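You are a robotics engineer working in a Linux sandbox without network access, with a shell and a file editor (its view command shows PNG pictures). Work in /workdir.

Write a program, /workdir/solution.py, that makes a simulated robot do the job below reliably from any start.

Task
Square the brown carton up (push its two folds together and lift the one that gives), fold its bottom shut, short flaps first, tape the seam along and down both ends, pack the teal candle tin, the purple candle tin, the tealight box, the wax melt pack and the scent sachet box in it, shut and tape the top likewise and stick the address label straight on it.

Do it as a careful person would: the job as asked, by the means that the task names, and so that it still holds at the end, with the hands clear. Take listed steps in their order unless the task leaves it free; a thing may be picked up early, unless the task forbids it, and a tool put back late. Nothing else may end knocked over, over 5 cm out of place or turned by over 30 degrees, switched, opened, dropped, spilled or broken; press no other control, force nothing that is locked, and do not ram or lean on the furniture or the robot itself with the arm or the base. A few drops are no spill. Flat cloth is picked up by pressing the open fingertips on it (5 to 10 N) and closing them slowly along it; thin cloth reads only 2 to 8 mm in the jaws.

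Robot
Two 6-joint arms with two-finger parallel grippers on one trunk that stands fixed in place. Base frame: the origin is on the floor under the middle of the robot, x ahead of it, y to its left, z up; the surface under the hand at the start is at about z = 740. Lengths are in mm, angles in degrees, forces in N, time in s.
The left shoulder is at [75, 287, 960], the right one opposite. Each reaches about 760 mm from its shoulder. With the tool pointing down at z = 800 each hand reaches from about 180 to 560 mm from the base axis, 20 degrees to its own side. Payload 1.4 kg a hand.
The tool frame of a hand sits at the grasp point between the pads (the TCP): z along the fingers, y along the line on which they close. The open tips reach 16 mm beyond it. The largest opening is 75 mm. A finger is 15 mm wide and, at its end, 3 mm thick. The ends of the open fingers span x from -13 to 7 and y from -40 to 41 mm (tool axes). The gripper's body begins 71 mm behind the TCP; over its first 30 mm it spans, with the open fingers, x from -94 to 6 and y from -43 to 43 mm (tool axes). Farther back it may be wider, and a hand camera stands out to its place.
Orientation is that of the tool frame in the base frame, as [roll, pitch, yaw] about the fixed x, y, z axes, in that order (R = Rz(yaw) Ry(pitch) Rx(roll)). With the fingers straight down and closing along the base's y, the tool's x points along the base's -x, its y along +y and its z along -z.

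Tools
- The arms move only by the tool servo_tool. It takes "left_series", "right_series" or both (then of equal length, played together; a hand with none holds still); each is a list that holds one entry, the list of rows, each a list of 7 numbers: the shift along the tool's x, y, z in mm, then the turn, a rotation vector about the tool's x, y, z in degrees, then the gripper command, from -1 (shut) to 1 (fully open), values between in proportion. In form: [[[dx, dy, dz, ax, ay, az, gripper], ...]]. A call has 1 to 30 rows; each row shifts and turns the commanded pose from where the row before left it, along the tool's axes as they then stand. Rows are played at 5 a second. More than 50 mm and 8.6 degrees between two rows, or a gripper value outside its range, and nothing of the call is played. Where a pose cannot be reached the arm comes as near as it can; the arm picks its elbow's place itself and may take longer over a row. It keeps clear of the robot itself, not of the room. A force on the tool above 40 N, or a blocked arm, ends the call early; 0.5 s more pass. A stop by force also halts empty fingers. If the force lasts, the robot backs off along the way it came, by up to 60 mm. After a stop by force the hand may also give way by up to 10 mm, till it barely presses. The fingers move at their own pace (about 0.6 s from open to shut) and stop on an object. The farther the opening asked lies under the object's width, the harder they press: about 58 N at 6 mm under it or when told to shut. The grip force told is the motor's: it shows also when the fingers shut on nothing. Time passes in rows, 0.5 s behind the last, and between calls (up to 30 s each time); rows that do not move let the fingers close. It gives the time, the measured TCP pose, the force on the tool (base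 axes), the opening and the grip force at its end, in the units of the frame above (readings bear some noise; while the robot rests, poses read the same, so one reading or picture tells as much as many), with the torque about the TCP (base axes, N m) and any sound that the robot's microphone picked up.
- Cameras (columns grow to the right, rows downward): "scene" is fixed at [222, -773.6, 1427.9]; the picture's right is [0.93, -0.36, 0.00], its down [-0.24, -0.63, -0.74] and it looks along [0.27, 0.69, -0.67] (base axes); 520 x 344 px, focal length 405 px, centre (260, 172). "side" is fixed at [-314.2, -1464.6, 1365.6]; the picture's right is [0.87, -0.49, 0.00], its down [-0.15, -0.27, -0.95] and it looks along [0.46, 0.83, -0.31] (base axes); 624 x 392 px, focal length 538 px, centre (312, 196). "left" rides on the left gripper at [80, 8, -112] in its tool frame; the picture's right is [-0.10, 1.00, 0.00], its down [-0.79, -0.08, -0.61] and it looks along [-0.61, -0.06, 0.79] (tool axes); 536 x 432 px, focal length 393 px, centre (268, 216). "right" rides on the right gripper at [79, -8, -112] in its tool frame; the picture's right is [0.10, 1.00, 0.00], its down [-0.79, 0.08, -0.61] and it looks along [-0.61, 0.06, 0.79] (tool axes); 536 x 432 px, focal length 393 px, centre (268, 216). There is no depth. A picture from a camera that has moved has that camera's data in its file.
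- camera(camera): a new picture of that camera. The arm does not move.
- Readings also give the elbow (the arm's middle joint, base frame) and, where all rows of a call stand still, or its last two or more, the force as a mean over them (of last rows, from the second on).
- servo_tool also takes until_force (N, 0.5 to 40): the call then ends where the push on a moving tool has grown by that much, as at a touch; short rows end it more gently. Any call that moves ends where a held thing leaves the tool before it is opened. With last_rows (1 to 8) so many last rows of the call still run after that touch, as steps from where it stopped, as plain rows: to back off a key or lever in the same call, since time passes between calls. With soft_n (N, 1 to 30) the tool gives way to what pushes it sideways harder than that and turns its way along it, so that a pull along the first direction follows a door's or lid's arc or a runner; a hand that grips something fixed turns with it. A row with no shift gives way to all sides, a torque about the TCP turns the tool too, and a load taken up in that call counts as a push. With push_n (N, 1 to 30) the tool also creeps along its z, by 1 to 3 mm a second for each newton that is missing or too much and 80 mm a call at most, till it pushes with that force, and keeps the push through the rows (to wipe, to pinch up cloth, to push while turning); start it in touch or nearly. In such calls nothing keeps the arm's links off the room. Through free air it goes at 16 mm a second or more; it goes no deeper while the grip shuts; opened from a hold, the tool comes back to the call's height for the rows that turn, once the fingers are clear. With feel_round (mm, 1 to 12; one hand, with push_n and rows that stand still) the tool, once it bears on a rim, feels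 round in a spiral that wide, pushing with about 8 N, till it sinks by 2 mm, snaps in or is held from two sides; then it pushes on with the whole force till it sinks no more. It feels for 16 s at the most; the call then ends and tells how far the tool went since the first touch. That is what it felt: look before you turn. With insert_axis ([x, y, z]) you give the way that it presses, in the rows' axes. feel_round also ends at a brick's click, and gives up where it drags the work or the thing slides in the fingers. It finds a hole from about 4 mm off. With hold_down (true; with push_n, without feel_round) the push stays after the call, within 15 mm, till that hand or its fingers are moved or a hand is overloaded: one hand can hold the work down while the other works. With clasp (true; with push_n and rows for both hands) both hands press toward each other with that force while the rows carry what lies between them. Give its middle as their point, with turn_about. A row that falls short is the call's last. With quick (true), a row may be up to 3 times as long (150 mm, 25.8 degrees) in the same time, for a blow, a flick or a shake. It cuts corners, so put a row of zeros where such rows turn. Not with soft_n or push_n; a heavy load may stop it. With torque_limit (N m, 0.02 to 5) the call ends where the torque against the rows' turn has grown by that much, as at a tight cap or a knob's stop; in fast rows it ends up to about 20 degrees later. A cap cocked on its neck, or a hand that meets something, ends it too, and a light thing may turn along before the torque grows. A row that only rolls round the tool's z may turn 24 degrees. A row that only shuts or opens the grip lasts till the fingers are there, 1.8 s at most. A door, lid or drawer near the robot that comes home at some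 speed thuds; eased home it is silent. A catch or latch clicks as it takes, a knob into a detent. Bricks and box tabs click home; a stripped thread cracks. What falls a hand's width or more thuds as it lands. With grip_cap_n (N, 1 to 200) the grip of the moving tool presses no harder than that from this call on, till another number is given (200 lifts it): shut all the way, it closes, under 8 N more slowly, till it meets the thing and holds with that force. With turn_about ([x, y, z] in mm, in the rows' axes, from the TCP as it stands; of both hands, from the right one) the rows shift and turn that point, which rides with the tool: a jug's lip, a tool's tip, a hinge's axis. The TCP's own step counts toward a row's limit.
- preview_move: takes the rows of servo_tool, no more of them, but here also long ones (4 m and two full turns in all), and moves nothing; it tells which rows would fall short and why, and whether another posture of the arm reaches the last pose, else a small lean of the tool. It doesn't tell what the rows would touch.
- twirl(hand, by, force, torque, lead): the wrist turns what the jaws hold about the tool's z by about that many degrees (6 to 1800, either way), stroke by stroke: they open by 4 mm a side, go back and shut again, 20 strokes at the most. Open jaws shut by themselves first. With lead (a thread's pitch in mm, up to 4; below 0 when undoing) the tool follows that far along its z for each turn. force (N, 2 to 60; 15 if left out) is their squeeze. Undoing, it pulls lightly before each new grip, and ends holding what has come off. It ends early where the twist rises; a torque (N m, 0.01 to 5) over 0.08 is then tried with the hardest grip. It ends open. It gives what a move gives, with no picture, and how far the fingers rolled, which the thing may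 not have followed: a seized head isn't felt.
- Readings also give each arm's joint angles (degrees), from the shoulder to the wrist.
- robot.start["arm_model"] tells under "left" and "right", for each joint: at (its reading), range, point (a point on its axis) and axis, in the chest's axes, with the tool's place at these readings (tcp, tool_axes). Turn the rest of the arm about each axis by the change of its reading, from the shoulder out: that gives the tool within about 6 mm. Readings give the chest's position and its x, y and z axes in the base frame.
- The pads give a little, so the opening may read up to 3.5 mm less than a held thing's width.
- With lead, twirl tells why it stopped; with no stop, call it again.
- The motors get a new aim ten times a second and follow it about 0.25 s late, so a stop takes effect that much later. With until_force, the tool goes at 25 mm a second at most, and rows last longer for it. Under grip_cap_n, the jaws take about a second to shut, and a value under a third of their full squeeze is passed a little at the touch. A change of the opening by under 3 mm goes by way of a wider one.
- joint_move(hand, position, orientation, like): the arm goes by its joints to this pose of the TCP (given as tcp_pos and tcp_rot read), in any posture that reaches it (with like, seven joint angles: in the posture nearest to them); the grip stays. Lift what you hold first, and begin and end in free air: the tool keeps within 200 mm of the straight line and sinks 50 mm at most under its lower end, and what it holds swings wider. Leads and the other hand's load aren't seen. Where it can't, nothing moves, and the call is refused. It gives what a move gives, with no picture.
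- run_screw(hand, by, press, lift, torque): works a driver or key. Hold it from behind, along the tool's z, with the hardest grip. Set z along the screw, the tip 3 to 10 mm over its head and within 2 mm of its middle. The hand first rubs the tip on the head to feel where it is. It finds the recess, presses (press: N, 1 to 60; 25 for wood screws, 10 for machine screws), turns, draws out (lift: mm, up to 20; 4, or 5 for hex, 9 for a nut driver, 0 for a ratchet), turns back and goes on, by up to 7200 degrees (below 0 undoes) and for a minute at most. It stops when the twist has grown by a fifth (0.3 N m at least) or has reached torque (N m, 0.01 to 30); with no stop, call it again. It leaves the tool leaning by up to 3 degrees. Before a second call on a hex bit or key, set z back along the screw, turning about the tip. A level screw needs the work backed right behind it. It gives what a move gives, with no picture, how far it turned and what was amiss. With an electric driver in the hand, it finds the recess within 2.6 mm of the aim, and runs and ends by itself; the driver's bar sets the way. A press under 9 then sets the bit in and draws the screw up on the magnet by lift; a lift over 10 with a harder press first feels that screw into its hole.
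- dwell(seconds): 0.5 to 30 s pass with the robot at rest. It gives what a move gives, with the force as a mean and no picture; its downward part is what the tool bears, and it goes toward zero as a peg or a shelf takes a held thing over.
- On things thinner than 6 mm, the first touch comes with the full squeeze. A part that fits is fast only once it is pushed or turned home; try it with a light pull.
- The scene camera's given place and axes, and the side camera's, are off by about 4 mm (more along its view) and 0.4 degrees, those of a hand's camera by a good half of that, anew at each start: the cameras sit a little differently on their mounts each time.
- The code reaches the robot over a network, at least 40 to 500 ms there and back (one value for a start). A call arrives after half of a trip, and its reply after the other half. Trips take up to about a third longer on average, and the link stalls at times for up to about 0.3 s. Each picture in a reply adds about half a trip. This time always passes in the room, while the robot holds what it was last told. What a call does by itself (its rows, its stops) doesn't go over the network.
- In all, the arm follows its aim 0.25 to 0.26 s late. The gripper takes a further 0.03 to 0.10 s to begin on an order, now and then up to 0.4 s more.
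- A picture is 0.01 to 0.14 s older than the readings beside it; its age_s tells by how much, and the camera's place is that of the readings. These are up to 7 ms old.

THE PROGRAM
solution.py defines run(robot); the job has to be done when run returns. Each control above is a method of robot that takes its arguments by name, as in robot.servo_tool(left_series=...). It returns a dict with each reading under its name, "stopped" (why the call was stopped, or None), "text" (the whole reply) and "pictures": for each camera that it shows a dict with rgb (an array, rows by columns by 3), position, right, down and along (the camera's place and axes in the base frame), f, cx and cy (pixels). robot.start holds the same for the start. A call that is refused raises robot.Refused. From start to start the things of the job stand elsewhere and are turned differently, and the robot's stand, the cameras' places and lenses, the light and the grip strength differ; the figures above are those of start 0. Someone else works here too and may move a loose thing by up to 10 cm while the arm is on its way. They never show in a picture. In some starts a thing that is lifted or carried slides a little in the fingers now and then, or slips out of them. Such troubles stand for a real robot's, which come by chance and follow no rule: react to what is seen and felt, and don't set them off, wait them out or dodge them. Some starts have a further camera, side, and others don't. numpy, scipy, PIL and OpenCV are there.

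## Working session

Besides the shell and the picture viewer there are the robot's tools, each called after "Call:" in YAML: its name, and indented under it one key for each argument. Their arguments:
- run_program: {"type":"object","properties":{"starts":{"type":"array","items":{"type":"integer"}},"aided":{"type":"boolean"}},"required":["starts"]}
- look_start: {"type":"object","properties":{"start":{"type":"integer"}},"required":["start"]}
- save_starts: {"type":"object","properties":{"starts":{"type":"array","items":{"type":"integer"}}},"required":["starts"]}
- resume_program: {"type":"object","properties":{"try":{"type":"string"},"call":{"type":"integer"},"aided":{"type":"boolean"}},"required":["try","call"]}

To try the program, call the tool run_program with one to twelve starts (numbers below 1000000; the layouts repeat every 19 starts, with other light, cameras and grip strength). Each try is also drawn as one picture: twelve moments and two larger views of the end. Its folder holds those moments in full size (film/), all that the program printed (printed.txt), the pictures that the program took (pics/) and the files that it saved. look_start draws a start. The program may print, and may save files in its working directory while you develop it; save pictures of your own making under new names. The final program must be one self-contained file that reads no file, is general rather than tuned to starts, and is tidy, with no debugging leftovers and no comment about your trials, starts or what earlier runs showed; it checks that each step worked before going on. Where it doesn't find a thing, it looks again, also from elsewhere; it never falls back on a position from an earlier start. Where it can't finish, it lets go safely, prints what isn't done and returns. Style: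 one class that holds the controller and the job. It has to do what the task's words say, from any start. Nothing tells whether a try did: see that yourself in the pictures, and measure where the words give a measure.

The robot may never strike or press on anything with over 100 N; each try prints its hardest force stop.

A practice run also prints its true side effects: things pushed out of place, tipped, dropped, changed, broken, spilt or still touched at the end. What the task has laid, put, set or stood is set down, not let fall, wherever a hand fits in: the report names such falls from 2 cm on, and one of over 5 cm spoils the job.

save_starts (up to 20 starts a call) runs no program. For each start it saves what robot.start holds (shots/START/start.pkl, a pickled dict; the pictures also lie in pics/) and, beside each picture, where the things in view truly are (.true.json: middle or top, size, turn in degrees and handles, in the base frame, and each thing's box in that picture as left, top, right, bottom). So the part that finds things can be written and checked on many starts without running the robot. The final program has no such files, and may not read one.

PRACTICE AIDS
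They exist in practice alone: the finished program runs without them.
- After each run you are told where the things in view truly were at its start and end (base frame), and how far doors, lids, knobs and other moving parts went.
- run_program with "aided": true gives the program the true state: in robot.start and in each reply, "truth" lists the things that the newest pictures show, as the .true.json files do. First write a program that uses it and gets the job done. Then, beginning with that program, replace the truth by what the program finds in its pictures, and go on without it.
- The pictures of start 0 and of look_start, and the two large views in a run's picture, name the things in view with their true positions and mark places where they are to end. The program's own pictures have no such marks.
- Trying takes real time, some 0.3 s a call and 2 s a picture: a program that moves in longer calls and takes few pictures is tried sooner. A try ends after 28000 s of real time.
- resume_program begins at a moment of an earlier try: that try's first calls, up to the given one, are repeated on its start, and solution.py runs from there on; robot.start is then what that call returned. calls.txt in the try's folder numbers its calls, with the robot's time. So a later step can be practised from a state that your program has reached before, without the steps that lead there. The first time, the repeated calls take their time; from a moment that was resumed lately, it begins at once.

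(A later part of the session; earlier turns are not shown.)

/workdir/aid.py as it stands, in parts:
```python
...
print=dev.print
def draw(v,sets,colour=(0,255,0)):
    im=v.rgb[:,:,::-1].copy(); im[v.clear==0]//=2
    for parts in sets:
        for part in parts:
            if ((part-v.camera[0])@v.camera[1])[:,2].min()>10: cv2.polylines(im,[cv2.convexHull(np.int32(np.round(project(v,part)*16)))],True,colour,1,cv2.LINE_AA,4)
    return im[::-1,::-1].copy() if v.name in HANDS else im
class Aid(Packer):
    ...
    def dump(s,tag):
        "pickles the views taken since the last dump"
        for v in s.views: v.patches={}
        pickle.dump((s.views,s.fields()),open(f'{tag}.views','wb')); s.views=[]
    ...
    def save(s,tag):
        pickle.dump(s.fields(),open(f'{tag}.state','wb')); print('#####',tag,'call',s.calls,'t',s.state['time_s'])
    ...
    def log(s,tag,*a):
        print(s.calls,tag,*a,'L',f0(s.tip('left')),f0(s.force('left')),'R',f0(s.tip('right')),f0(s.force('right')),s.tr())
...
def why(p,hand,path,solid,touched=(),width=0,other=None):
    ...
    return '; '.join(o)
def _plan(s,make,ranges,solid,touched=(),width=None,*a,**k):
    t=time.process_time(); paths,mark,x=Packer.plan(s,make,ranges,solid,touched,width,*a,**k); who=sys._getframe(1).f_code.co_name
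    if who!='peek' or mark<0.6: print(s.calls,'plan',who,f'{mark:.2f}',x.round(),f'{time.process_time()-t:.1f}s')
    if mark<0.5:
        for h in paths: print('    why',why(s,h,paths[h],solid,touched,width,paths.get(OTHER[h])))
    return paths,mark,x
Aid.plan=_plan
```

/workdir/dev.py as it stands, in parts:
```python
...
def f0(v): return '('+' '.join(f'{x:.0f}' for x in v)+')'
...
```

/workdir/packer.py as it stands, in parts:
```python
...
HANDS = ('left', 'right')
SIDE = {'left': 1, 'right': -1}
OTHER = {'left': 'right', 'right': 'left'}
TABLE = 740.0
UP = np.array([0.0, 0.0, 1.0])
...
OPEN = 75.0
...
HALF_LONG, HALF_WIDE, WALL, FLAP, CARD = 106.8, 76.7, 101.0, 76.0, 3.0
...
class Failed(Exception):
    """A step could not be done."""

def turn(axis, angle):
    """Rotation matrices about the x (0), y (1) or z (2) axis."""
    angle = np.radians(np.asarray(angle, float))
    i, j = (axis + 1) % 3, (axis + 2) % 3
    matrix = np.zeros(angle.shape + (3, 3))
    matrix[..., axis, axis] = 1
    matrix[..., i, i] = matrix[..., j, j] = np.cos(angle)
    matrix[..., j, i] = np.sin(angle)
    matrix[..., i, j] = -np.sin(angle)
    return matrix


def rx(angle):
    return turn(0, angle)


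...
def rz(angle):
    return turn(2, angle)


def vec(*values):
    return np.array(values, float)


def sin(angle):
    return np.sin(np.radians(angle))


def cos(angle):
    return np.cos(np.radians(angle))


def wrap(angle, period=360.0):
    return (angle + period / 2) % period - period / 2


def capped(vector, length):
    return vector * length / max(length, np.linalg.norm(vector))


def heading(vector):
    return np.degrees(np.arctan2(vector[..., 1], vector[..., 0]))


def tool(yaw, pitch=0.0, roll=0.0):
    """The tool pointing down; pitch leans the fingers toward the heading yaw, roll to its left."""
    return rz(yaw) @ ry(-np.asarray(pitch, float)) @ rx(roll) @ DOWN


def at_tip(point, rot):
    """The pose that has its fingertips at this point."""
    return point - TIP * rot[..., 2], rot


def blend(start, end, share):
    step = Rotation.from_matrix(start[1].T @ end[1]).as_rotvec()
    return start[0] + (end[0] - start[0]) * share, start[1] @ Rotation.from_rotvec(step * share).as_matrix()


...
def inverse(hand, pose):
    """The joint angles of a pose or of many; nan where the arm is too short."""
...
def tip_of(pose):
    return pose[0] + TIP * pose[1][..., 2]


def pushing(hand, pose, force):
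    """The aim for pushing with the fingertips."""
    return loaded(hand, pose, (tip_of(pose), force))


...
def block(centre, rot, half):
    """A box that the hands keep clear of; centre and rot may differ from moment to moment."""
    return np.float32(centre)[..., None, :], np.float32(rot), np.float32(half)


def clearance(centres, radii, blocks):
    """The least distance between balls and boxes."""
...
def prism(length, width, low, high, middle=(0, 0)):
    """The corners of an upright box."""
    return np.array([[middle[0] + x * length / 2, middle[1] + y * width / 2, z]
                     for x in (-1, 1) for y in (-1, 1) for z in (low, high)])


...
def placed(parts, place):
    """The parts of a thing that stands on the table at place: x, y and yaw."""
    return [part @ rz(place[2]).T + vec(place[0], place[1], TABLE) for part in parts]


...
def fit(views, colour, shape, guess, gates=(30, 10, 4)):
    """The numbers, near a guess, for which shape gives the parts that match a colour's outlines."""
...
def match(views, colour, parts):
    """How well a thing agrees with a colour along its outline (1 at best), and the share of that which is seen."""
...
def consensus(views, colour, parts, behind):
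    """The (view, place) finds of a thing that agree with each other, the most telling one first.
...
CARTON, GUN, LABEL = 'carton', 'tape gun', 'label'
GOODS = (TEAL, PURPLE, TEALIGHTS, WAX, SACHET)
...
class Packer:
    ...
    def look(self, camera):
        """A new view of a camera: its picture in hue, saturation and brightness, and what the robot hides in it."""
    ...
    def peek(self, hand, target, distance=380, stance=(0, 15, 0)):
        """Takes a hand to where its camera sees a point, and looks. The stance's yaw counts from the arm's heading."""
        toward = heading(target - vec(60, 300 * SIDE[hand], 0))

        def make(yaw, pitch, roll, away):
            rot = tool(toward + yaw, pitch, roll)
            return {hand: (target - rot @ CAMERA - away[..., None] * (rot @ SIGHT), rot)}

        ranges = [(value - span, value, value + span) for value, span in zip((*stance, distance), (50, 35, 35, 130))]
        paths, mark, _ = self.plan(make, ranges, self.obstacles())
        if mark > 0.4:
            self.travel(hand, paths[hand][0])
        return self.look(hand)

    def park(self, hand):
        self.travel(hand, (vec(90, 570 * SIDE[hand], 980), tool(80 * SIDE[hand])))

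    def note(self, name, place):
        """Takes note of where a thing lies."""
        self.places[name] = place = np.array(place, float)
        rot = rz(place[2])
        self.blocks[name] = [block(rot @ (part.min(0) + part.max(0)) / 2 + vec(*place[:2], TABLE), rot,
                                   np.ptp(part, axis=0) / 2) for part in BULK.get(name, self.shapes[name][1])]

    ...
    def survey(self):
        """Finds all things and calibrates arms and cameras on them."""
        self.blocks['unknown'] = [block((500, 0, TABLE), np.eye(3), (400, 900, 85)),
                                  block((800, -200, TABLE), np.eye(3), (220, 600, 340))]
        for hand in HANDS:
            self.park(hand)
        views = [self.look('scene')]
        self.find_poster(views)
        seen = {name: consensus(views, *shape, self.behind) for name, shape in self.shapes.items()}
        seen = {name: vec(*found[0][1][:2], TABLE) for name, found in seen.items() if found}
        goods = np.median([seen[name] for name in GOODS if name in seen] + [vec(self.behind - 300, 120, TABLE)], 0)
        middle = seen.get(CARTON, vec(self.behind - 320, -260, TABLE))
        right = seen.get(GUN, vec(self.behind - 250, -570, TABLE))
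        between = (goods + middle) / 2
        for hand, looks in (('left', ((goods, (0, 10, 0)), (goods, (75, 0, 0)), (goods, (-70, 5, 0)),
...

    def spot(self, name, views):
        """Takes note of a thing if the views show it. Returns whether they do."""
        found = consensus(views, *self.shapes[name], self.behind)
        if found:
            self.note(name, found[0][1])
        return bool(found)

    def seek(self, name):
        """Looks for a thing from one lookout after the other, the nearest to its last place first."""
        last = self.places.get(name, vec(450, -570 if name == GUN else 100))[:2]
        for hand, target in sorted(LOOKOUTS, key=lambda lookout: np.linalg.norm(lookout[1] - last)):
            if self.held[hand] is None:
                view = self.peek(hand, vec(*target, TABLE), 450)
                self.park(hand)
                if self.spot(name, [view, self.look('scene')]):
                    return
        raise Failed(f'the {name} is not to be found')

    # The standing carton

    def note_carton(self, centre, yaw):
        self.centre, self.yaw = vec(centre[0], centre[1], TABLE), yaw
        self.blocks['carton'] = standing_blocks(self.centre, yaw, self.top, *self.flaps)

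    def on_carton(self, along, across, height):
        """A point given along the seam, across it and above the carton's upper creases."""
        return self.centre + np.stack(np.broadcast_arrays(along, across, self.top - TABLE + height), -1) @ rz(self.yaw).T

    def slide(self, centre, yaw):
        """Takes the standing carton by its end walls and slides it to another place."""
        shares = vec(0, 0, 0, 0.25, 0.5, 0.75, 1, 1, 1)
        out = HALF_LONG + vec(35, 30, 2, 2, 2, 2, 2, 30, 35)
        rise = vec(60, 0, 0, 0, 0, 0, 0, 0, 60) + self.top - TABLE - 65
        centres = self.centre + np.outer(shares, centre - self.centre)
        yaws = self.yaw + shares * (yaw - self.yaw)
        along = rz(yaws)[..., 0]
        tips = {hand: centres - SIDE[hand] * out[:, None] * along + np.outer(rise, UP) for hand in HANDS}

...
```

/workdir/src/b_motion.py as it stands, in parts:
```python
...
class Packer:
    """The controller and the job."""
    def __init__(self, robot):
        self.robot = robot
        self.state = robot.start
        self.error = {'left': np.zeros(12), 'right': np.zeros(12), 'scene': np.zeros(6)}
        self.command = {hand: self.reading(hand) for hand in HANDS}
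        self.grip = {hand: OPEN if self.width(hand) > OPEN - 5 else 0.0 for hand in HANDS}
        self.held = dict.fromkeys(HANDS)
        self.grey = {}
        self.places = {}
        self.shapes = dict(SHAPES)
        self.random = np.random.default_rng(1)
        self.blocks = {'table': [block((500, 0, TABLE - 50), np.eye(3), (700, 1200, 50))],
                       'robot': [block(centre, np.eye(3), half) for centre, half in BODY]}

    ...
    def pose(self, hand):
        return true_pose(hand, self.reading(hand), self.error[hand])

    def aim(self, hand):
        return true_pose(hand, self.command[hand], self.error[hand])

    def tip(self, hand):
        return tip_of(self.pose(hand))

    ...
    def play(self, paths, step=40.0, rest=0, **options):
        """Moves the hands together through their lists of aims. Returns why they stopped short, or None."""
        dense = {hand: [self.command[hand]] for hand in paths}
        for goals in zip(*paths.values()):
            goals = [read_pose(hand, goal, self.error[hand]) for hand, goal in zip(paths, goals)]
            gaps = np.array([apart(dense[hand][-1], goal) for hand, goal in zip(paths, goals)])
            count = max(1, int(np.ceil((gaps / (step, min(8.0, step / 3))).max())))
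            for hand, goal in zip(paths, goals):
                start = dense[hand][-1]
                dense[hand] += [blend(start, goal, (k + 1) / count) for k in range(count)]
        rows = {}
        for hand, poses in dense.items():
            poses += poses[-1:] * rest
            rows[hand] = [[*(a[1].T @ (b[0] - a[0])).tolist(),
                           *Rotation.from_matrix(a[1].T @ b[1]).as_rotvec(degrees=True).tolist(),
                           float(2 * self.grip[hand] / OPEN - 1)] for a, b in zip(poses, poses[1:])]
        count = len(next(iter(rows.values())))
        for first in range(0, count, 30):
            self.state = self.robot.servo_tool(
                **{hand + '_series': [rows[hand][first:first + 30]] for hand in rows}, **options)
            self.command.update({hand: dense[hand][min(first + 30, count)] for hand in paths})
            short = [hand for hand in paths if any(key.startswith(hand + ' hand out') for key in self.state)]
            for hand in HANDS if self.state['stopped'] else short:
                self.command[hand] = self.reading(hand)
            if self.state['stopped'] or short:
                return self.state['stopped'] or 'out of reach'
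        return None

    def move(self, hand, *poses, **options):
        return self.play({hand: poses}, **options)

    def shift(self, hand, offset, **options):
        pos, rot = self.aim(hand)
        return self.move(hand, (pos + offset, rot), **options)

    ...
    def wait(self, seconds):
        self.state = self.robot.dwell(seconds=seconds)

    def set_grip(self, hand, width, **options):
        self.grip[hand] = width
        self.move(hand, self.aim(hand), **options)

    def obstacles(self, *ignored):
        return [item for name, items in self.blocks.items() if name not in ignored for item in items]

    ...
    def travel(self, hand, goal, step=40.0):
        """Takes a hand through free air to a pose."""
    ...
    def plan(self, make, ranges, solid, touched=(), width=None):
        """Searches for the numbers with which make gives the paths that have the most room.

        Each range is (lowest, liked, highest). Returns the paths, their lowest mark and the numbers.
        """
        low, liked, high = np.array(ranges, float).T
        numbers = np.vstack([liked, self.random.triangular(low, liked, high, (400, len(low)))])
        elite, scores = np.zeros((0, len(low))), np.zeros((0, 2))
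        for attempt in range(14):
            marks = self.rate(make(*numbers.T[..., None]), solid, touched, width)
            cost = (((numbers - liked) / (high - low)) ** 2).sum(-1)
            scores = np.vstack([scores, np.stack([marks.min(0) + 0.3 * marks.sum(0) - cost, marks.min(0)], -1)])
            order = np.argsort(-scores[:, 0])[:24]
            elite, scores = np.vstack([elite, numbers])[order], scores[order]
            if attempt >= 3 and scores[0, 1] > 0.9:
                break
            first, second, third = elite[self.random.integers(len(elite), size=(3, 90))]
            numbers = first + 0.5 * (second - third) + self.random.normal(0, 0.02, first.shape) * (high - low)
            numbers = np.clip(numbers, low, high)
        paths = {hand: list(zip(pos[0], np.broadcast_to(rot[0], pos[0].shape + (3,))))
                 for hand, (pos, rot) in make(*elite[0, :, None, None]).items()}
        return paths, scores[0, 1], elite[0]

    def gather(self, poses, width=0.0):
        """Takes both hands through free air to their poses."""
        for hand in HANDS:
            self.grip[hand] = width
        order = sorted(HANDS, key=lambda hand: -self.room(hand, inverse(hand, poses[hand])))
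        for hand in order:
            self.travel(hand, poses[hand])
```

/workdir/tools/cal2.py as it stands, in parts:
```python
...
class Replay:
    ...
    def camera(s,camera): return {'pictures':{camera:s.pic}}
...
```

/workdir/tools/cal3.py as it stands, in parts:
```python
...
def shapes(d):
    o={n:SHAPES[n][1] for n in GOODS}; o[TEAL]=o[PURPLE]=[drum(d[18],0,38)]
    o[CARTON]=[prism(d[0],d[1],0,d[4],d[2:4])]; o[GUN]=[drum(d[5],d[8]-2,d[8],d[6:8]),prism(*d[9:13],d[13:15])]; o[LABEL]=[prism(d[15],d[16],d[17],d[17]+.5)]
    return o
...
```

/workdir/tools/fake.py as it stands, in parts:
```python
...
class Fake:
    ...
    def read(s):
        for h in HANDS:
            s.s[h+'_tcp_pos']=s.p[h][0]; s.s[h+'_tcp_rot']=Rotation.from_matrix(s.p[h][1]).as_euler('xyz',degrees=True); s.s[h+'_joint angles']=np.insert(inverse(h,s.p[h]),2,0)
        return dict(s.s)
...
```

```bash
cd /workdir; python3 - <<'E'
s=open('src/b_motion.py').read()
s=s.replace('''        Each range is (lowest, liked, highest). Returns the paths, their lowest mark and the numbers.
''','''        Each range is (lowest, liked, highest). Returns the numbers and their lowest mark.
''')
a=s.index("        paths = {hand: list(zip(pos[0]"); b=s.index("    def gather")
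s=s[:a]+'''        return elite[0], scores[0, 1]

'''+s[b:]
a=s.index("    def gather")
s=s[:a]+'''    def gather(self, poses, width=0.0):
        """Takes one hand or both through free air to their poses."""
        for hand in poses:
            self.grip[hand] = width
        for hand in set(HANDS) - set(poses):
            if self.room(OTHER[hand], inverse(OTHER[hand], poses[OTHER[hand]])) < 10:
                self.park(hand)
        for hand in sorted(poses, key=lambda hand: -self.room(hand, inverse(hand, poses[hand]))):
            self.travel(hand, poses[hand])

    def settle(self, hand, goal, **options):
        """Moves a hand to a pose and makes up for what it stays short of it. Returns why it stopped, or None."""
        stopped = self.move(hand, goal, **options)
        for _ in range(2):
            error = goal[0] - self.pose(hand)[0]
            if not stopped and np.linalg.norm(error) > 1.5:
                stopped = self.shift(hand, capped(error, 12), **options)
        return stopped
'''
open('src/b_motion.py','w').write(s)

s=open('src/a_head.py').read()
s=s.replace('''def blend(start''','''def spelled(make, numbers):
    """For each hand, the list of poses that a maker of paths gives for these numbers."""
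    return {hand: list(zip(pos[0], np.broadcast_to(rot[0], pos[0].shape + (3,))))
            for hand, (pos, rot) in make(*numbers[:, None, None]).items()}


def blend(start''')
s=s.replace('''def heading(vector):''','''def points(x, y, z):
    return np.stack(np.broadcast_arrays(x, y, z), -1).astype(float)


def within(place, x, y, z):
    """Points on or over the table, given in the axes of a place: x, y and yaw."""
    return points(place[0] + x * cos(place[2]) - y * sin(place[2]),
                  place[1] + x * sin(place[2]) + y * cos(place[2]), TABLE + z)


def area(xs, ys, z):
    """The x, y and z of points that fill a rectangle."""
    x, y = np.meshgrid(*[np.linspace(*ends, int(np.ptp(ends) / 30) + 2) for ends in (xs, ys)])
    return np.array([x.ravel(), y.ravel(), np.full(x.size, z)])


def heading(vector):''')
open('src/a_head.py','w').write(s)

s=open('src/a_sight.py').read()
import re
# the name `points` is now a function; rename the local variables
head,rest=s,''
s=re.sub(r'\bpoints\b(?![^"\n]*""")','spots',s)
open('src/a_sight.py','w').write(s)

s=open('src/c_survey.py').read()
s=s.replace('''        paths, mark, _ = self.plan(make, ranges, self.obstacles())
        if mark > 0.4:
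            self.travel(hand, paths[hand][0])''','''        numbers, mark = self.plan(make, ranges, self.obstacles())
        if mark > 0.4:
            self.travel(hand, spelled(make, numbers)[hand][0])''')
a=s.index("    def spot(self"); b=s.index("    def seek(")
s=s[:a]+'''    def spot(self, name, views):
        """Takes note of a thing if the views show it, be it near its last place or elsewhere."""
        colour, parts = self.shapes[name]
        last = self.places.get(name)
        for guess in ([] if last is None else [last]) + [None]:
            if guess is None:
                found = consensus(views, colour, parts, self.behind)
                if not found:
                    return False
                guess = found[0][1]
            place = fit(views, colour, lambda place: placed(parts, place), guess, (18, 8, 4))
            agreed, share = match(views, colour, placed(parts, place))
            if agreed > 0.62 and share > 0.25:
                if name != GUN and last is not None:
                    place[2] = last[2] + wrap(place[2] - last[2], 180)
                self.note(name, place)
                return True
        return False

    def approach(self, name, make, ranges, solid, touched, width, cameras=('scene',)):
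        """Plans paths at a thing, takes the hands to their beginnings and looks whether it is still there.

        solid and touched are functions that give the blocks. Returns the numbers for make.
        """
        for _ in range(5):
            before = self.places[name]
            numbers, mark = self.plan(make, ranges, solid(), touched(), width)
            if mark < -0.6:
                raise Failed(f'there is no room for the hands at the {name}')
            self.gather({hand: path[0] for hand, path in spelled(make, numbers).items()}, width)
            if not self.spot(name, [self.look(camera) for camera in cameras]):
                self.seek(name)
            elif np.abs(self.places[name] - before).max() < 15:
                return numbers
        raise Failed(f'the {name} does not stay in its place')

'''+s[b:]
s=s.replace('''                self.park(hand)
                if self.spot(name, [view''','''                for free in HANDS:
                    if self.held[free] is None:
                        self.park(free)
                if self.spot(name, [view''')
open('src/c_survey.py','w').write(s)

s=open('aid.py').read()
a=s.index("def _plan")
s=s[:a]+'''def _plan(s,make,ranges,solid,touched=(),width=None,*a,**k):
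    t=time.process_time(); x,mark=Packer.plan(s,make,ranges,solid,touched,width,*a,**k); who=make.__qualname__.split('.')[1]
    if who!='peek' or mark<0.6: print(s.calls,'plan',who,f'{mark:.2f}',x.round(),f'{time.process_time()-t:.1f}s')
    if mark<0.4:
        paths=spelled(make,x)
        for h in paths: print('    why',why(s,h,paths[h],solid,touched,width,paths.get(OTHER[h])))
    return x,mark
Aid.plan=_plan
def _spot(s,name,views):
    b=s.places.get(name); ok=Packer.spot(s,name,views); c,parts=s.shapes[name]
    if ok:
        pl=s.places[name]; a,sh=match(views,c,placed(parts,pl))
        print(s.calls,'spot',name,f0(pl),'moved',None if b is None else f0(pl-b),f'{a:.2f} {sh:.2f}','err',s.err(name))
    else: print(s.calls,'spot',name,'FAILED')
    for v in views:
        if hasattr(v,'rgb'): cv2.imwrite(f'v{v.call:03d}_{v.name}.jpg',draw(v,[placed(parts,s.places[name])] if name in s.places else []))
    return ok
Aid.spot=_spot
def _err(s,name):
    pl=s.places[name]
    if 'tin' in name: T=[t for k,t in s.T.items() if k.startswith('tin')]; t=min(T,key=lambda t:np.linalg.norm(t['centre'][:2]-pl[:2])) if T else None
    else: t=s.T.get({CARTON:'brown carton',GUN:'red tape gun',LABEL:'address label'}.get(name,name))
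    if t is None: return None
    c=vec(*t['centre']); y=t['yaw']+90*(name==LABEL)
    if name==CARTON:
        if s.shapes[name][1][0][:,2].max()<20: c=c+rz(y)@vec(78.5,-2,0)
        elif abs(t['tilt'])>45:
            i=s.T.get('brown carton inside'); W=[s.T[k]['centre'] for k in s.T if k.endswith(' wall')]
            side=rz(y+90)[:,0]; side=side*np.sign(np.mean(W,0)@side-c@side) if W else 0*side; c=c+75*side
    return f0([*(pl[:2]-c[:2]),0 if 'tin' in name else wrap(pl[2]-y,180)])
Aid.err=_err
'''
open('aid.py','w').write(s)
E
grep -n "spots" src/a_sight.py | grep '"""\|#' ; grep -n '\bpoints\b' src/a_sight.py src/b_motion.py src/c_survey.py
cat > src/d_goods.py <<'E'

    # The goods

    def free_spot(self, hand, name, near):
        """The point nearest to another at which a hand can put a thing down outside the carton's zone, or None."""
        radius = np.linalg.norm(self.shapes[name][1][0][:, :2], axis=1).max()
        spots = points(*np.meshgrid(np.arange(self.front + radius + 15, self.behind, 15),
                                    np.arange(-600, self.left_edge - radius - 15, 15)), TABLE + 15).reshape(-1, 3)
        reach = np.linalg.norm(spots[:, :2] - (60, 300 * SIDE[hand]), axis=1)
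        spots = spots[(reach > 230) & (reach < 500)]
        room = np.minimum(clearance(spots[:, None], radius, self.obstacles(name, 'table')),
                          np.linalg.norm(spots[:, None, :2] - self.zone, axis=-1).min(1) - radius + 25)
        cost = np.linalg.norm(spots[:, :2] - near, axis=1) + 12 * np.maximum(40 - room, 0)
        return spots[cost.argmin()] - 15 * UP if room[cost.argmin()] > 15 else None

    def carrying(self, hand, name, goal, yaw=None):
        """The maker of the paths, and its ranges, for taking a thing to a point and, if given, a yaw."""
        length, width, height = np.ptp(self.shapes[name][1][0], axis=0)
        lifts = vec(70, 0, 90 if yaw is not None else 0, 0)

        def make(first, second, pitch, offset):
            place = self.places[name]
            if length > width + 1:
                first = place[2] + 180 * np.round((first - place[2]) / 180)
            if yaw is not None:
                second = yaw + 180 * np.round((second - yaw) / 180)
            at_goal = np.arange(4) > 1
            headings = np.where(at_goal, second, first)
            middles = np.where(at_goal[:, None], goal, vec(*place[:2], TABLE))
            tips = middles + np.outer(max(height - 26, 7) + lifts, UP) + offset[..., None] * rz(headings)[..., 0]
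            return {hand: at_tip(tips, tool(headings, pitch))}

        towards = [heading(spot[:2] - (60, 300 * SIDE[hand])) for spot in (self.places[name], goal)]
        play = max((length - width) / 2, 0.1)
        return make, [(toward - 150, toward, toward + 150) for toward in towards] + [(-45, 5, 60), (-play, 0, play)]

    def carry(self, hand, name, goal, yaw=None):
        """Takes one of the goods to a point. Returns whether it got there."""
        size = np.ptp(self.shapes[name][1][0], axis=0)
        make, ranges = self.carrying(hand, name, goal, yaw)
        numbers = self.approach(name, make, ranges, lambda: self.obstacles('table', name),
                                lambda: self.blocks['table'], min(size[1] + 24, OPEN), [hand])
        above, grasp, _, put = spelled(make, numbers)[hand]
        self.settle(hand, above)
        self.log('above', (self.aim(hand)[0] - above[0]).round(1))
        if self.shift(hand, grasp[0] - above[0], step=20, until_force=15):
            self.shift(hand, 60 * UP)
            return False
        self.log('down', (self.pose(hand)[0] - grasp[0]).round(1))
        self.set_grip(hand, 0, rest=4, grip_cap_n=30)
        taken = self.pose(hand)
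        corners = placed(self.shapes[name][1], self.places[name])[0]
        corners = (corners[::1 if len(corners) == 8 else 3] - taken[0]) @ taken[1]
        self.held[hand] = np.column_stack([corners, np.full(len(corners), 3)])
        del self.blocks[name]
        try:
            self.log('grip', self.width(hand), (taken[0] - grasp[0]).round(1))
            if abs(self.width(hand) - size[1]) > 7:
                raise Slipped
            self.shift(hand, 70 * UP, step=25)
            self.settle_over(hand, put, 60)
            self.shift(hand, (taken[0][2] - grasp[0][2] + put[0][2] - self.pose(hand)[0][2] - 2) * UP,
                       step=20, until_force=10)
            self.log('put', (self.pose(hand)[0] - put[0]).round(1))
            turned = heading(self.pose(hand)[1][:, 1]) - heading(taken[1][:, 1])
            self.places[name] = vec(*goal[:2], self.places[name][2] + turned)
            arrived = True
        except Slipped:
            self.places[name] = vec(*self.tip(hand)[:2], self.places[name][2])
            arrived = False
        self.held[hand] = None
        self.set_grip(hand, min(size[1] + 12, OPEN))
        self.shift(hand, 70 * UP, step=25)
        self.note(name, self.places[name])
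        if not self.spot(name, [self.look(hand)]):
            self.seek(name)
        return arrived

    def settle_over(self, hand, pose, height):
        """Takes a hand through free air to exactly this high over a pose."""
        self.travel(hand, (pose[0] + height * UP, pose[1]), step=30)
        self.settle(hand, (pose[0] + height * UP, pose[1]))

    def set_aside(self, name, near):
        """Takes one of the goods to a free spot near a point, with the hand that has more room for it."""
        choices = []
        for hand in HANDS:
            goal = self.free_spot(hand, name, near)
            if goal is not None:
                mark = self.plan(*self.carrying(hand, name, goal), self.obstacles('table', name),
                                 self.blocks['table'], OPEN)[1]
                choices.append((min(mark, 0.5) - np.linalg.norm(goal[:2] - near) / 1000, hand, goal))
        if not choices:
            raise Failed(f'there is no free spot for the {name}')
        _, hand, goal = max(choices, key=lambda choice: choice[0])
        self.carry(hand, name, goal)
        self.park(hand)

    def clear_zone(self):
        """Takes the goods out of the zone in which the carton is made up."""
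        for _ in range(10):
            gaps = {name: np.linalg.norm(self.zone - self.places[name][:2], axis=1).min()
                    - np.linalg.norm(self.shapes[name][1][0][:, :2], axis=1).max() for name in GOODS}
            name = min(gaps, key=gaps.get)
            if gaps[name] > -10:
                return
            self.set_aside(name, self.places[name][:2])
        raise Failed('the table could not be cleared for the carton')
E
git -C /workdir status 2>/dev/null | head -1; mv src/d_carton.py src/f_carton.py
cat > src/e_square.py <<'E'

    # Making the carton up

    def free_place(self, needs, liked, ranges):
        """The place nearest to a liked one at which these points stay on the table and clear of what has to stay."""
        places = np.array(np.meshgrid(*[np.linspace(*ends, 9) for ends in ranges])).reshape(3, -1).T
        places = np.vstack([np.clip(liked, *np.transpose(ranges)), places])
        spots = within(places.T[..., None], *needs)
        room = clearance(spots, 0, self.obstacles('table', CARTON, *GOODS))
        overhang = self.front - np.where(needs[2] < 20, spots[..., 0], 999).min(1)
        cost = np.linalg.norm((places - liked) * (1, 1, 3), axis=1)
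        return places[(cost + 12 * np.maximum(25 - room, 0) + 4 * np.maximum(overhang, 0)).argmin()]

    def lay_out(self):
        """Chooses the places for squaring the carton and for all that follows, and the zone that they take up."""
        turning = np.hstack([area((-110, 110), (-80, 140), 10), area((-150, 150), (-100, 60), 40)])
        taping = np.hstack([area((-250, -110), (-32, 32), 50), area((110, 200), (-32, 32), 40)])
        self.work = self.free_place(np.hstack([turning, taping]), vec(max(410, self.front + 115), -150, -65),
                                    [(400, 470), (-210, -110), (-78, -58)])
        squaring = np.hstack([area((-181, 181), (-125, 125), 10), area((-260, 230), (-40, 60), 25)])
        flat = self.places[CARTON]
        self.flat = self.free_place(squaring, flat, [(320, 480), (-260, -180), (-95, -68)])
        swept = [within(self.work, *turning), within(self.flat, *area((-250, 230), (-135, 135), 0))]
        swept += [within(flat + share * (self.flat - flat), *area((-191, 191), (-135, 135), 0)) for share in (0, 0.5)]
        self.zone = np.vstack(swept)[:, :2]

    def drag(self):
        """Draws the flat carton to its place under the open fingertips."""
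        shares = vec(0, 0, 0.25, 0.5, 0.75, 1, 1)

        def make(yaw, pitch):
            places = self.places[CARTON][:, None] + np.outer(self.flat - self.places[CARTON], shares)
            tips = within(places, 0, 0, vec(60, 7, 7, 7, 7, 7, 60))
            return {'right': at_tip(tips, tool(places[2] + 90 + yaw, pitch))}

        for _ in range(3):
            if np.abs((self.places[CARTON] - self.flat) * (1, 1, 3)).max() < 18:
                return
            numbers = self.approach(CARTON, make, [(-60, 0, 60), (0, 8, 35)], lambda: self.obstacles('table', CARTON),
                                    lambda: self.blocks['table'], OPEN)
            path = spelled(make, numbers)['right']
            way = capped(np.append((self.flat - self.places[CARTON])[:2], 0), 4)
            self.move('right', path[1], pushing('right', path[1], -12 * UP), step=15)
            self.move('right', *[pushing('right', pose, way - 12 * UP) for pose in path[2:6]], step=12)
            self.log('dragged')
            self.move('right', path[5], path[6], step=20)
            self.places[CARTON] = self.flat
            self.park('right')
            self.locate_carton()

    def locate_carton(self):
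        """Finds the carton with the scene camera and a hand's camera."""
        middle = within(self.places[CARTON], 0, 0, self.shapes[CARTON][1][0][:, 2].mean())
        views = [self.look('scene'), self.peek('left', middle, 480)]
        if not self.spot(CARTON, views):
            self.seek(CARTON)
        return views

    def square(self):
        """Pushes the flat carton's folds together, lifts the right one and leads it over till the walls stay square."""
        walls = vec(0, 0, 0, 25, 35, 45, 60, 70, 80, 90, 100, 105, 112, 115, 125, 135, 145, 120, 100, 80)
        rolls = {'left': np.interp(walls, (45, 100, 112), (-15, -45, -58)),
                 'right': np.interp(walls, (80, 100, 112), (0, -15, -35))}
        rolls['left'][13:] = -30
        rolls['right'][13:] = -35
        beyond = np.interp(walls, (80, 100, 105), (0, 8, 15))
        beyond[13:] = 10
        left = np.array([[-196, 70], [-192, 3], [-181, 1]] + [[-186, 3]] * 10 + [[-300, 90]] * 7)
        right = np.stack([29 + 150 * cos(walls), 2 + 150 * sin(walls)], -1)
        right[:3] = (196, 70), (192, 3), (181, 2)

        def make(*stances):
            place = self.places[CARTON]
            paths = {}
            for k, (hand, tips) in enumerate((('left', left), ('right', right))):
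                rot = rz(place[2] + 90) @ rx(rolls[hand]) @ tool(*stances[2 * k:2 * k + 2])
                tips = within(place, tips[:, 0], 0, tips[:, 1])
                paths[hand] = at_tip(tips + (hand == 'right') * beyond[:, None] * rot[..., 2], rot)
            return paths

        numbers = self.approach(CARTON, make, [(-25, 0, 25), (-5, 0, 40)] * 2, lambda: self.obstacles('table', CARTON),
                                lambda: self.blocks['table'], 0)
        paths = spelled(make, numbers)
        place = self.places[CARTON]
        along = rz(place[2])[:, 0]

        def squeeze(poses, force, down=3):
            line = tip_of(poses[1]) - tip_of(poses[0])
            line *= force / np.linalg.norm(line)
            stopped = self.play({'left': [pushing('left', poses[0], line - down * UP)],
                                 'right': [pushing('right', poses[1], -line)]}, step=12)
            span = np.linalg.norm(self.tip('left') - self.tip('right'))
            self.log('squeeze', force, round(span, 1))
            return 0 if stopped else span

        self.play({hand: paths[hand][:2] for hand in HANDS}, step=15)
        low = paths['left'][2], paths['right'][2]
        lifted = low[0], (low[1][0] + 60 * UP - 5 * along, low[1][1])
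        squeeze(low, 5)
        squeeze(low, 12)
        squeeze(lifted, 12)
        shut = squeeze(lifted, 16)
        for force in (20, 23, 26, 29, 32, 35, 38, 41):
            if squeeze(lifted, force) < shut - 4:
                break
        for k in range(3, 11):
            squeeze((paths['left'][k], paths['right'][k]), 4)
        for k in (11, 12):
            self.play({'left': [paths['left'][k]], 'right': [pushing('right', paths['right'][k], -2 * along - 2.5 * UP)]},
                      step=12)
            self.log('over')
        pos, rot = paths['left'][12]
        self.play({'left': [(pos - 52 * along + 15 * UP, rot), paths['left'][13]],
                   'right': [pushing('right', paths['right'][k], -along - 4 * UP) for k in (12, 13)]}, step=20)
        self.log('over')
        self.move('right', *[pushing('right', pose, -3 * UP) for pose in paths['right'][14:17]], step=10)
        self.log('over')
        self.wait(2)
        self.move('right', *paths['right'][17:], step=12)
        self.shift('right', 40 * UP + 30 * along)
        self.log('squared')
        self.shapes[CARTON] = 'brown', [prism(2 * HALF_LONG, WALL + 2 * FLAP, 0, 2 * HALF_WIDE)]
        self.note(CARTON, vec(*within(place, -76, 0, 0)[:2], place[2]))

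    def flip(self, before, after, clasp, goal):
        """Takes the carton by its end walls and tips it over its far edge, drawing it to a place meanwhile.

        before and after are how far it spans across; clasp is a point on the end walls, from that edge.
        """
        angles = vec(0, 0, 0, 15, 30, 45, 60, 75, 90, 90, 90)
        shares = np.minimum(angles / 75, 1)
        out = HALF_LONG + vec(40, 25, 1, 1, 1, 1, 1, 1, 1, 30, 45)
        across = clasp[0] * cos(angles) + clasp[1] * sin(angles) + before / 2 - shares * (before + after) / 2
        height = clasp[1] * cos(angles) - clasp[0] * sin(angles) + vec(70, 0, 0, 1, 1, 1, 1, 0, -3, 0, 60)

        def places():
            return self.places[CARTON][:, None] + np.outer(goal - self.places[CARTON], shares)

        def make(*stances):
            return {hand: at_tip(within(places(), -SIDE[hand] * out, across, height),
                                 rz(places()[2] + 90) @ rx(-SIDE[hand] * stances[3 * k])
                                 @ tool(*stances[3 * k + 1:3 * k + 3])) for k, hand in enumerate(HANDS)}

        def touched():
            return [block(within(places(), 0, 0, 150), rz(places()[2]), (HALF_LONG, 150, 150))]

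        numbers = self.approach(CARTON, make, [(30, 38, 65), (-30, 0, 30), (-20, 0, 35)] * 2,
                                lambda: self.obstacles(CARTON), touched, 0)
        paths = spelled(make, numbers)
        along = rz(places()[2])[..., 0]
        aims = {hand: [pushing(hand, pose, SIDE[hand] * 5.0 * along[k] + 0.4 * UP) for k, pose in enumerate(paths[hand])]
                for hand in HANDS}
        self.play({hand: paths[hand][:3] + aims[hand][2:3] for hand in HANDS}, step=15)
        self.log('clasped')
        for k in range(3, 9):
            self.play({hand: aims[hand][k:k + 1] for hand in HANDS}, step=12)
            self.log('flip', angles[k])
        self.play({hand: paths[hand][8:] for hand in HANDS}, step=15)
        self.log('flipped')
        self.places[CARTON] = goal
E
python3 - <<'E'
s=open('/workdir/src/a_head.py').read()
s=s.replace('''def turn(axis''','''class Slipped(Exception):
    """What a hand should hold is not in it."""


def turn(axis''')
open('/workdir/src/a_head.py','w').write(s)
s=open('/workdir/src/b_motion.py').read()
s=s.replace('''            if self.state['stopped'] or short:
                return''','''            if any(self.held[hand] is not None and self.width(hand) < self.empty[hand] for hand in HANDS):
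                raise Slipped
            if self.state['stopped'] or short:
                return''')
s=s.replace('''        self.grey = {}
''','''        self.empty = dict.fromkeys(HANDS, 5.0)
        self.grey = {}
''')
open('/workdir/src/b_motion.py','w').write(s)
E
tools/build.sh; python3 -c "import packer"; python3 -m pyflakes packer.py 2>&1 | head
```

```text
src/a_sight.py:47:    """Where points show in a view, as columns and rows."""
src/a_sight.py:60:    """The values of an image at points of the room; nan where they are hidden or out of view."""
src/a_sight.py:98:    """How far pixels lie outside the convex hull of points; below 0 within it."""
python3.13: No module named pyflakes
```

```bash
cd /workdir; cat > solution.py <<'E'
import sys; sys.path.insert(0,'/workdir')
from aid import *
@main
def run(robot):
    p=Aid(robot)
    try: p.survey()
    finally: p.dump('survey')
    p.save('survey'); print(p.front,p.left_edge,p.behind,{n[:5]:p.err(n) for n in p.places})
    p.lay_out(); print('work',p.work,'flat',p.flat,'now',p.places[CARTON])
    p.clear_zone(); p.save('cleared')
    p.drag(); p.save('dragged')
    p.square(); p.park('right'); p.locate_carton(); p.save('squared')
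    p.flip(253,153,(-161,35),p.work)
    p.shapes[CARTON]='brown',[prism(216,156,0,253)]; p.note(CARTON,p.work); p.park('right'); p.locate_carton(); p.save('standing')
E
cat > tools/logs.sh <<'E'
#!/bin/bash
# usage: logs.sh run [grep -v pattern] [width]
for d in /workdir/runs/$1_*; do echo "== $(basename $d)"; grep -v -E "${2:-^$}" $d/log.txt | cut -c1-${3:-170}; done
E
chmod +x tools/logs.sh
```

```text
(no output)
```

Call:
run_program:
  starts: [8,14]
  aided: true

```text
start 8: the program ran to its end; ended at 236 s after 124 calls; force stops 0; side effects: none; picture: runs/035_start8/film.png
truly, at the start (base frame, mm): brown carton middle [474.0, -159.0, 742.0], turned -96.0 degrees; candle tin middle [335.0, 19.0, 759.0], turned 11.0 degrees; brown carton inside top [429.0, -154.0, 818.0], turned -96.0 degrees; candle tin middle [444.0, 324.0, 759.0], turned 39.0 degrees; tealight box middle [452.0, 130.0, 758.0], turned -43.0 degrees; wax melt pack middle [630.0, 242.0, 752.0], turned -130.0 degrees; scent sachet box middle [510.0, 219.0, 751.0], turned -8.0 degrees; address label middle [600.0, 90.0, 815.0], turned -116.0 degrees; brown carton left bottom flap middle [392.0, -120.0, 748.0], turned to 0.0 degrees (shut 90.0, open 0.0); brown carton front bottom flap middle [385.0, -149.0, 742.0], turned to 0.0 degrees (shut 90.0, open 0.0); brown carton left wall middle [477.0, -129.0, 748.0], turned to 2.0 degrees (shut 90.0, open 0.0); brown carton back bottom flap middle [369.0, -298.0, 751.0], turned to 0.0 degrees (shut 90.0, open 0.0); brown carton right bottom flap middle [369.0, -329.0, 744.0], turned to -0.0 degrees (shut 90.0, open 0.0); brown carton back wall middle [457.0, -308.0, 751.0], turned to 178.0 degrees (shut 90.0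, open 0.0); brown carton left top flap middle [561.0, -138.0, 748.0], turned to 0.0 degrees (shut 90.0, open 0.0); brown carton front top flap middle [562.0, -169.0, 742.0], turned to 0.0 degrees (shut 90.0, open 0.0)
truly, at the end (base frame, mm): candle tin middle [341.0, 120.0, 759.0], turned 24.0 degrees; brown carton inside top [393.0, -90.0, 818.0], turned -98.0 degrees; candle tin middle [444.0, 324.0, 759.0], turned 39.0 degrees; tealight box middle [458.0, 172.0, 758.0], turned -47.0 degrees; wax melt pack middle [630.0, 242.0, 752.0], turned -130.0 degrees; scent sachet box middle [510.0, 219.0, 751.0], turned -8.0 degrees; address label middle [601.0, 96.0, 815.0], turned -120.0 degrees; brown carton right bottom flap middle [328.0, -263.0, 744.0], turned to -0.0 degrees (shut 90.0, open 0.0); red tape gun middle [476.0, -504.0, 769.0], turned 24.0 degrees; brown carton back bottom flap middle [328.0, -232.0, 751.0], turned to 0.4 degrees (shut 90.0, open 0.0)
truly, parts that move: brown carton left bottom flap turns from 90 (shut) to 0 (open) degrees: 0 at the start, 0 to 0.2 on the way, 0.2 at the end; brown carton front bottom flap turns from 90 (shut) to 0 (open) degrees: 0 at the start, -0.1 to 0.1 on the way, 0 at the end; brown carton left wall turns from 90 (shut) to 0 (open) degrees: 2 at the start, 2 to 2 on the way, 2 at the end; brown carton back bottom flap turns from 90 (shut) to 0 (open) degrees: 0 at the start, 0 to 0.4 on the way, 0.4 at the end; brown carton right bottom flap turns from 90 (shut) to 0 (open) degrees: -0 at the start, -0 to -0 on the way, -0 at the end; brown carton back wall turns from 90 (shut) to 0 (open) degrees: 178 at the start, 178 to 178 on the way, 178 at the end; brown carton left top flap turns from 90 (shut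) to 0 (open) degrees: 0 at the start, 0 to 0.2 on the way, 0.2 at the end; brown carton front top flap turns from 90 (shut) to 0 (open) degrees: 0 at the start, 0 to 0 on the way, 0 at the end
EXC

start 14: the program ran to its end; ended at 280 s after 127 calls; force stops 0; side effects: none; picture: runs/035_start14/film.png
truly, at the start (base frame, mm): brown carton middle [405.0, -320.0, 742.0], turned -59.0 degrees; candle tin middle [467.0, -19.0, 759.0], turned 65.0 degrees; brown carton inside top [367.0, -343.0, 818.0], turned -59.0 degrees; candle tin middle [298.0, -95.0, 759.0], turned 75.0 degrees; tealight box middle [369.0, 125.0, 758.0], turned 148.0 degrees; wax melt pack middle [336.0, 30.0, 752.0], turned 4.0 degrees; scent sachet box middle [562.0, -214.0, 751.0], turned -70.0 degrees; address label middle [566.0, -66.0, 815.0], turned -80.0 degrees; brown carton left bottom flap middle [317.0, -338.0, 748.0], turned to 0.0 degrees (shut 90.0, open 0.0); brown carton left wall middle [389.0, -294.0, 748.0], turned to 2.0 degrees (shut 90.0, open 0.0); brown carton front bottom flap middle [329.0, -365.0, 742.0], turned to 0.0 degrees (shut 90.0, open 0.0); brown carton left top flap middle [462.0, -250.0, 748.0], turned to 0.0 degrees (shut 90.0, open 0.0); brown carton front top flap middle [481.0, -274.0, 742.0], turned to 0.0 degrees (shut 90.0, open 0.0); brown carton back bottom flap middle [406.0, -494.0, 751.0], turned to 0.0 degrees (shut 90.0, open 0.0); brown carton back wall middle [482.0, -448.0, 751.0], turned to 178.0 degrees (shut 90.0, open 0.0); brown carton right bottom flap middle [425.0, -518.0, 744.0], turned to -0.0 degrees (shut 90.0, open 0.0)
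truly, at the end (base frame, mm): brown carton middle [410.0, -197.0, 742.0], turned -67.0 degrees; candle tin middle [431.0, 29.0, 759.0], turned 115.0 degrees; brown carton inside top [369.0, -214.0, 818.0], turned -67.0 degrees; candle tin middle [294.0, -62.0, 759.0], turned 80.0 degrees; tealight box middle [369.0, 125.0, 758.0], turned 148.0 degrees; wax melt pack middle [330.0, 44.0, 752.0], turned 7.0 degrees; scent sachet box middle [307.0, -543.0, 751.0], turned -47.0 degrees; address label middle [566.0, -66.0, 815.0], turned -80.0 degrees; brown carton back bottom flap middle [386.0, -370.0, 751.0], turned to 0.1 degrees (shut 90.0, open 0.0); brown carton right bottom flap middle [401.0, -396.0, 745.0], turned to 0.2 degrees (shut 90.0, open 0.0)
truly, parts that move: brown carton left bottom flap turns from 90 (shut) to 0 (open) degrees: 0 at the start, 0 to 0.4 on the way, 0.4 at the end; brown carton left wall turns from 90 (shut) to 0 (open) degrees: 2 at the start, 2 to 2.1 on the way, 2 at the end; brown carton front bottom flap turns from 90 (shut) to 0 (open) degrees: 0 at the start, -0.1 to 0.1 on the way, 0 at the end; brown carton left top flap turns from 90 (shut) to 0 (open) degrees: 0 at the start, 0 to 0.3 on the way, 0.2 at the end; brown carton front top flap turns from 90 (shut) to 0 (open) degrees: 0 at the start, 0 to 0.2 on the way, 0.2 at the end; brown carton back bottom flap turns from 90 (shut) to 0 (open) degrees: 0 at the start, 0 to 0.6 on the way, 0.1 at the end; brown carton back wall turns from 90 (shut) to 0 (open) degrees: 178 at the start, 177.9 to 178 on the way, 178 at the end; brown carton right bottom flap turns from 90 (shut) to 0 (open) degrees: -0 at the start, -0 to 0.2 on the way, 0.2 at the end
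EXC
```

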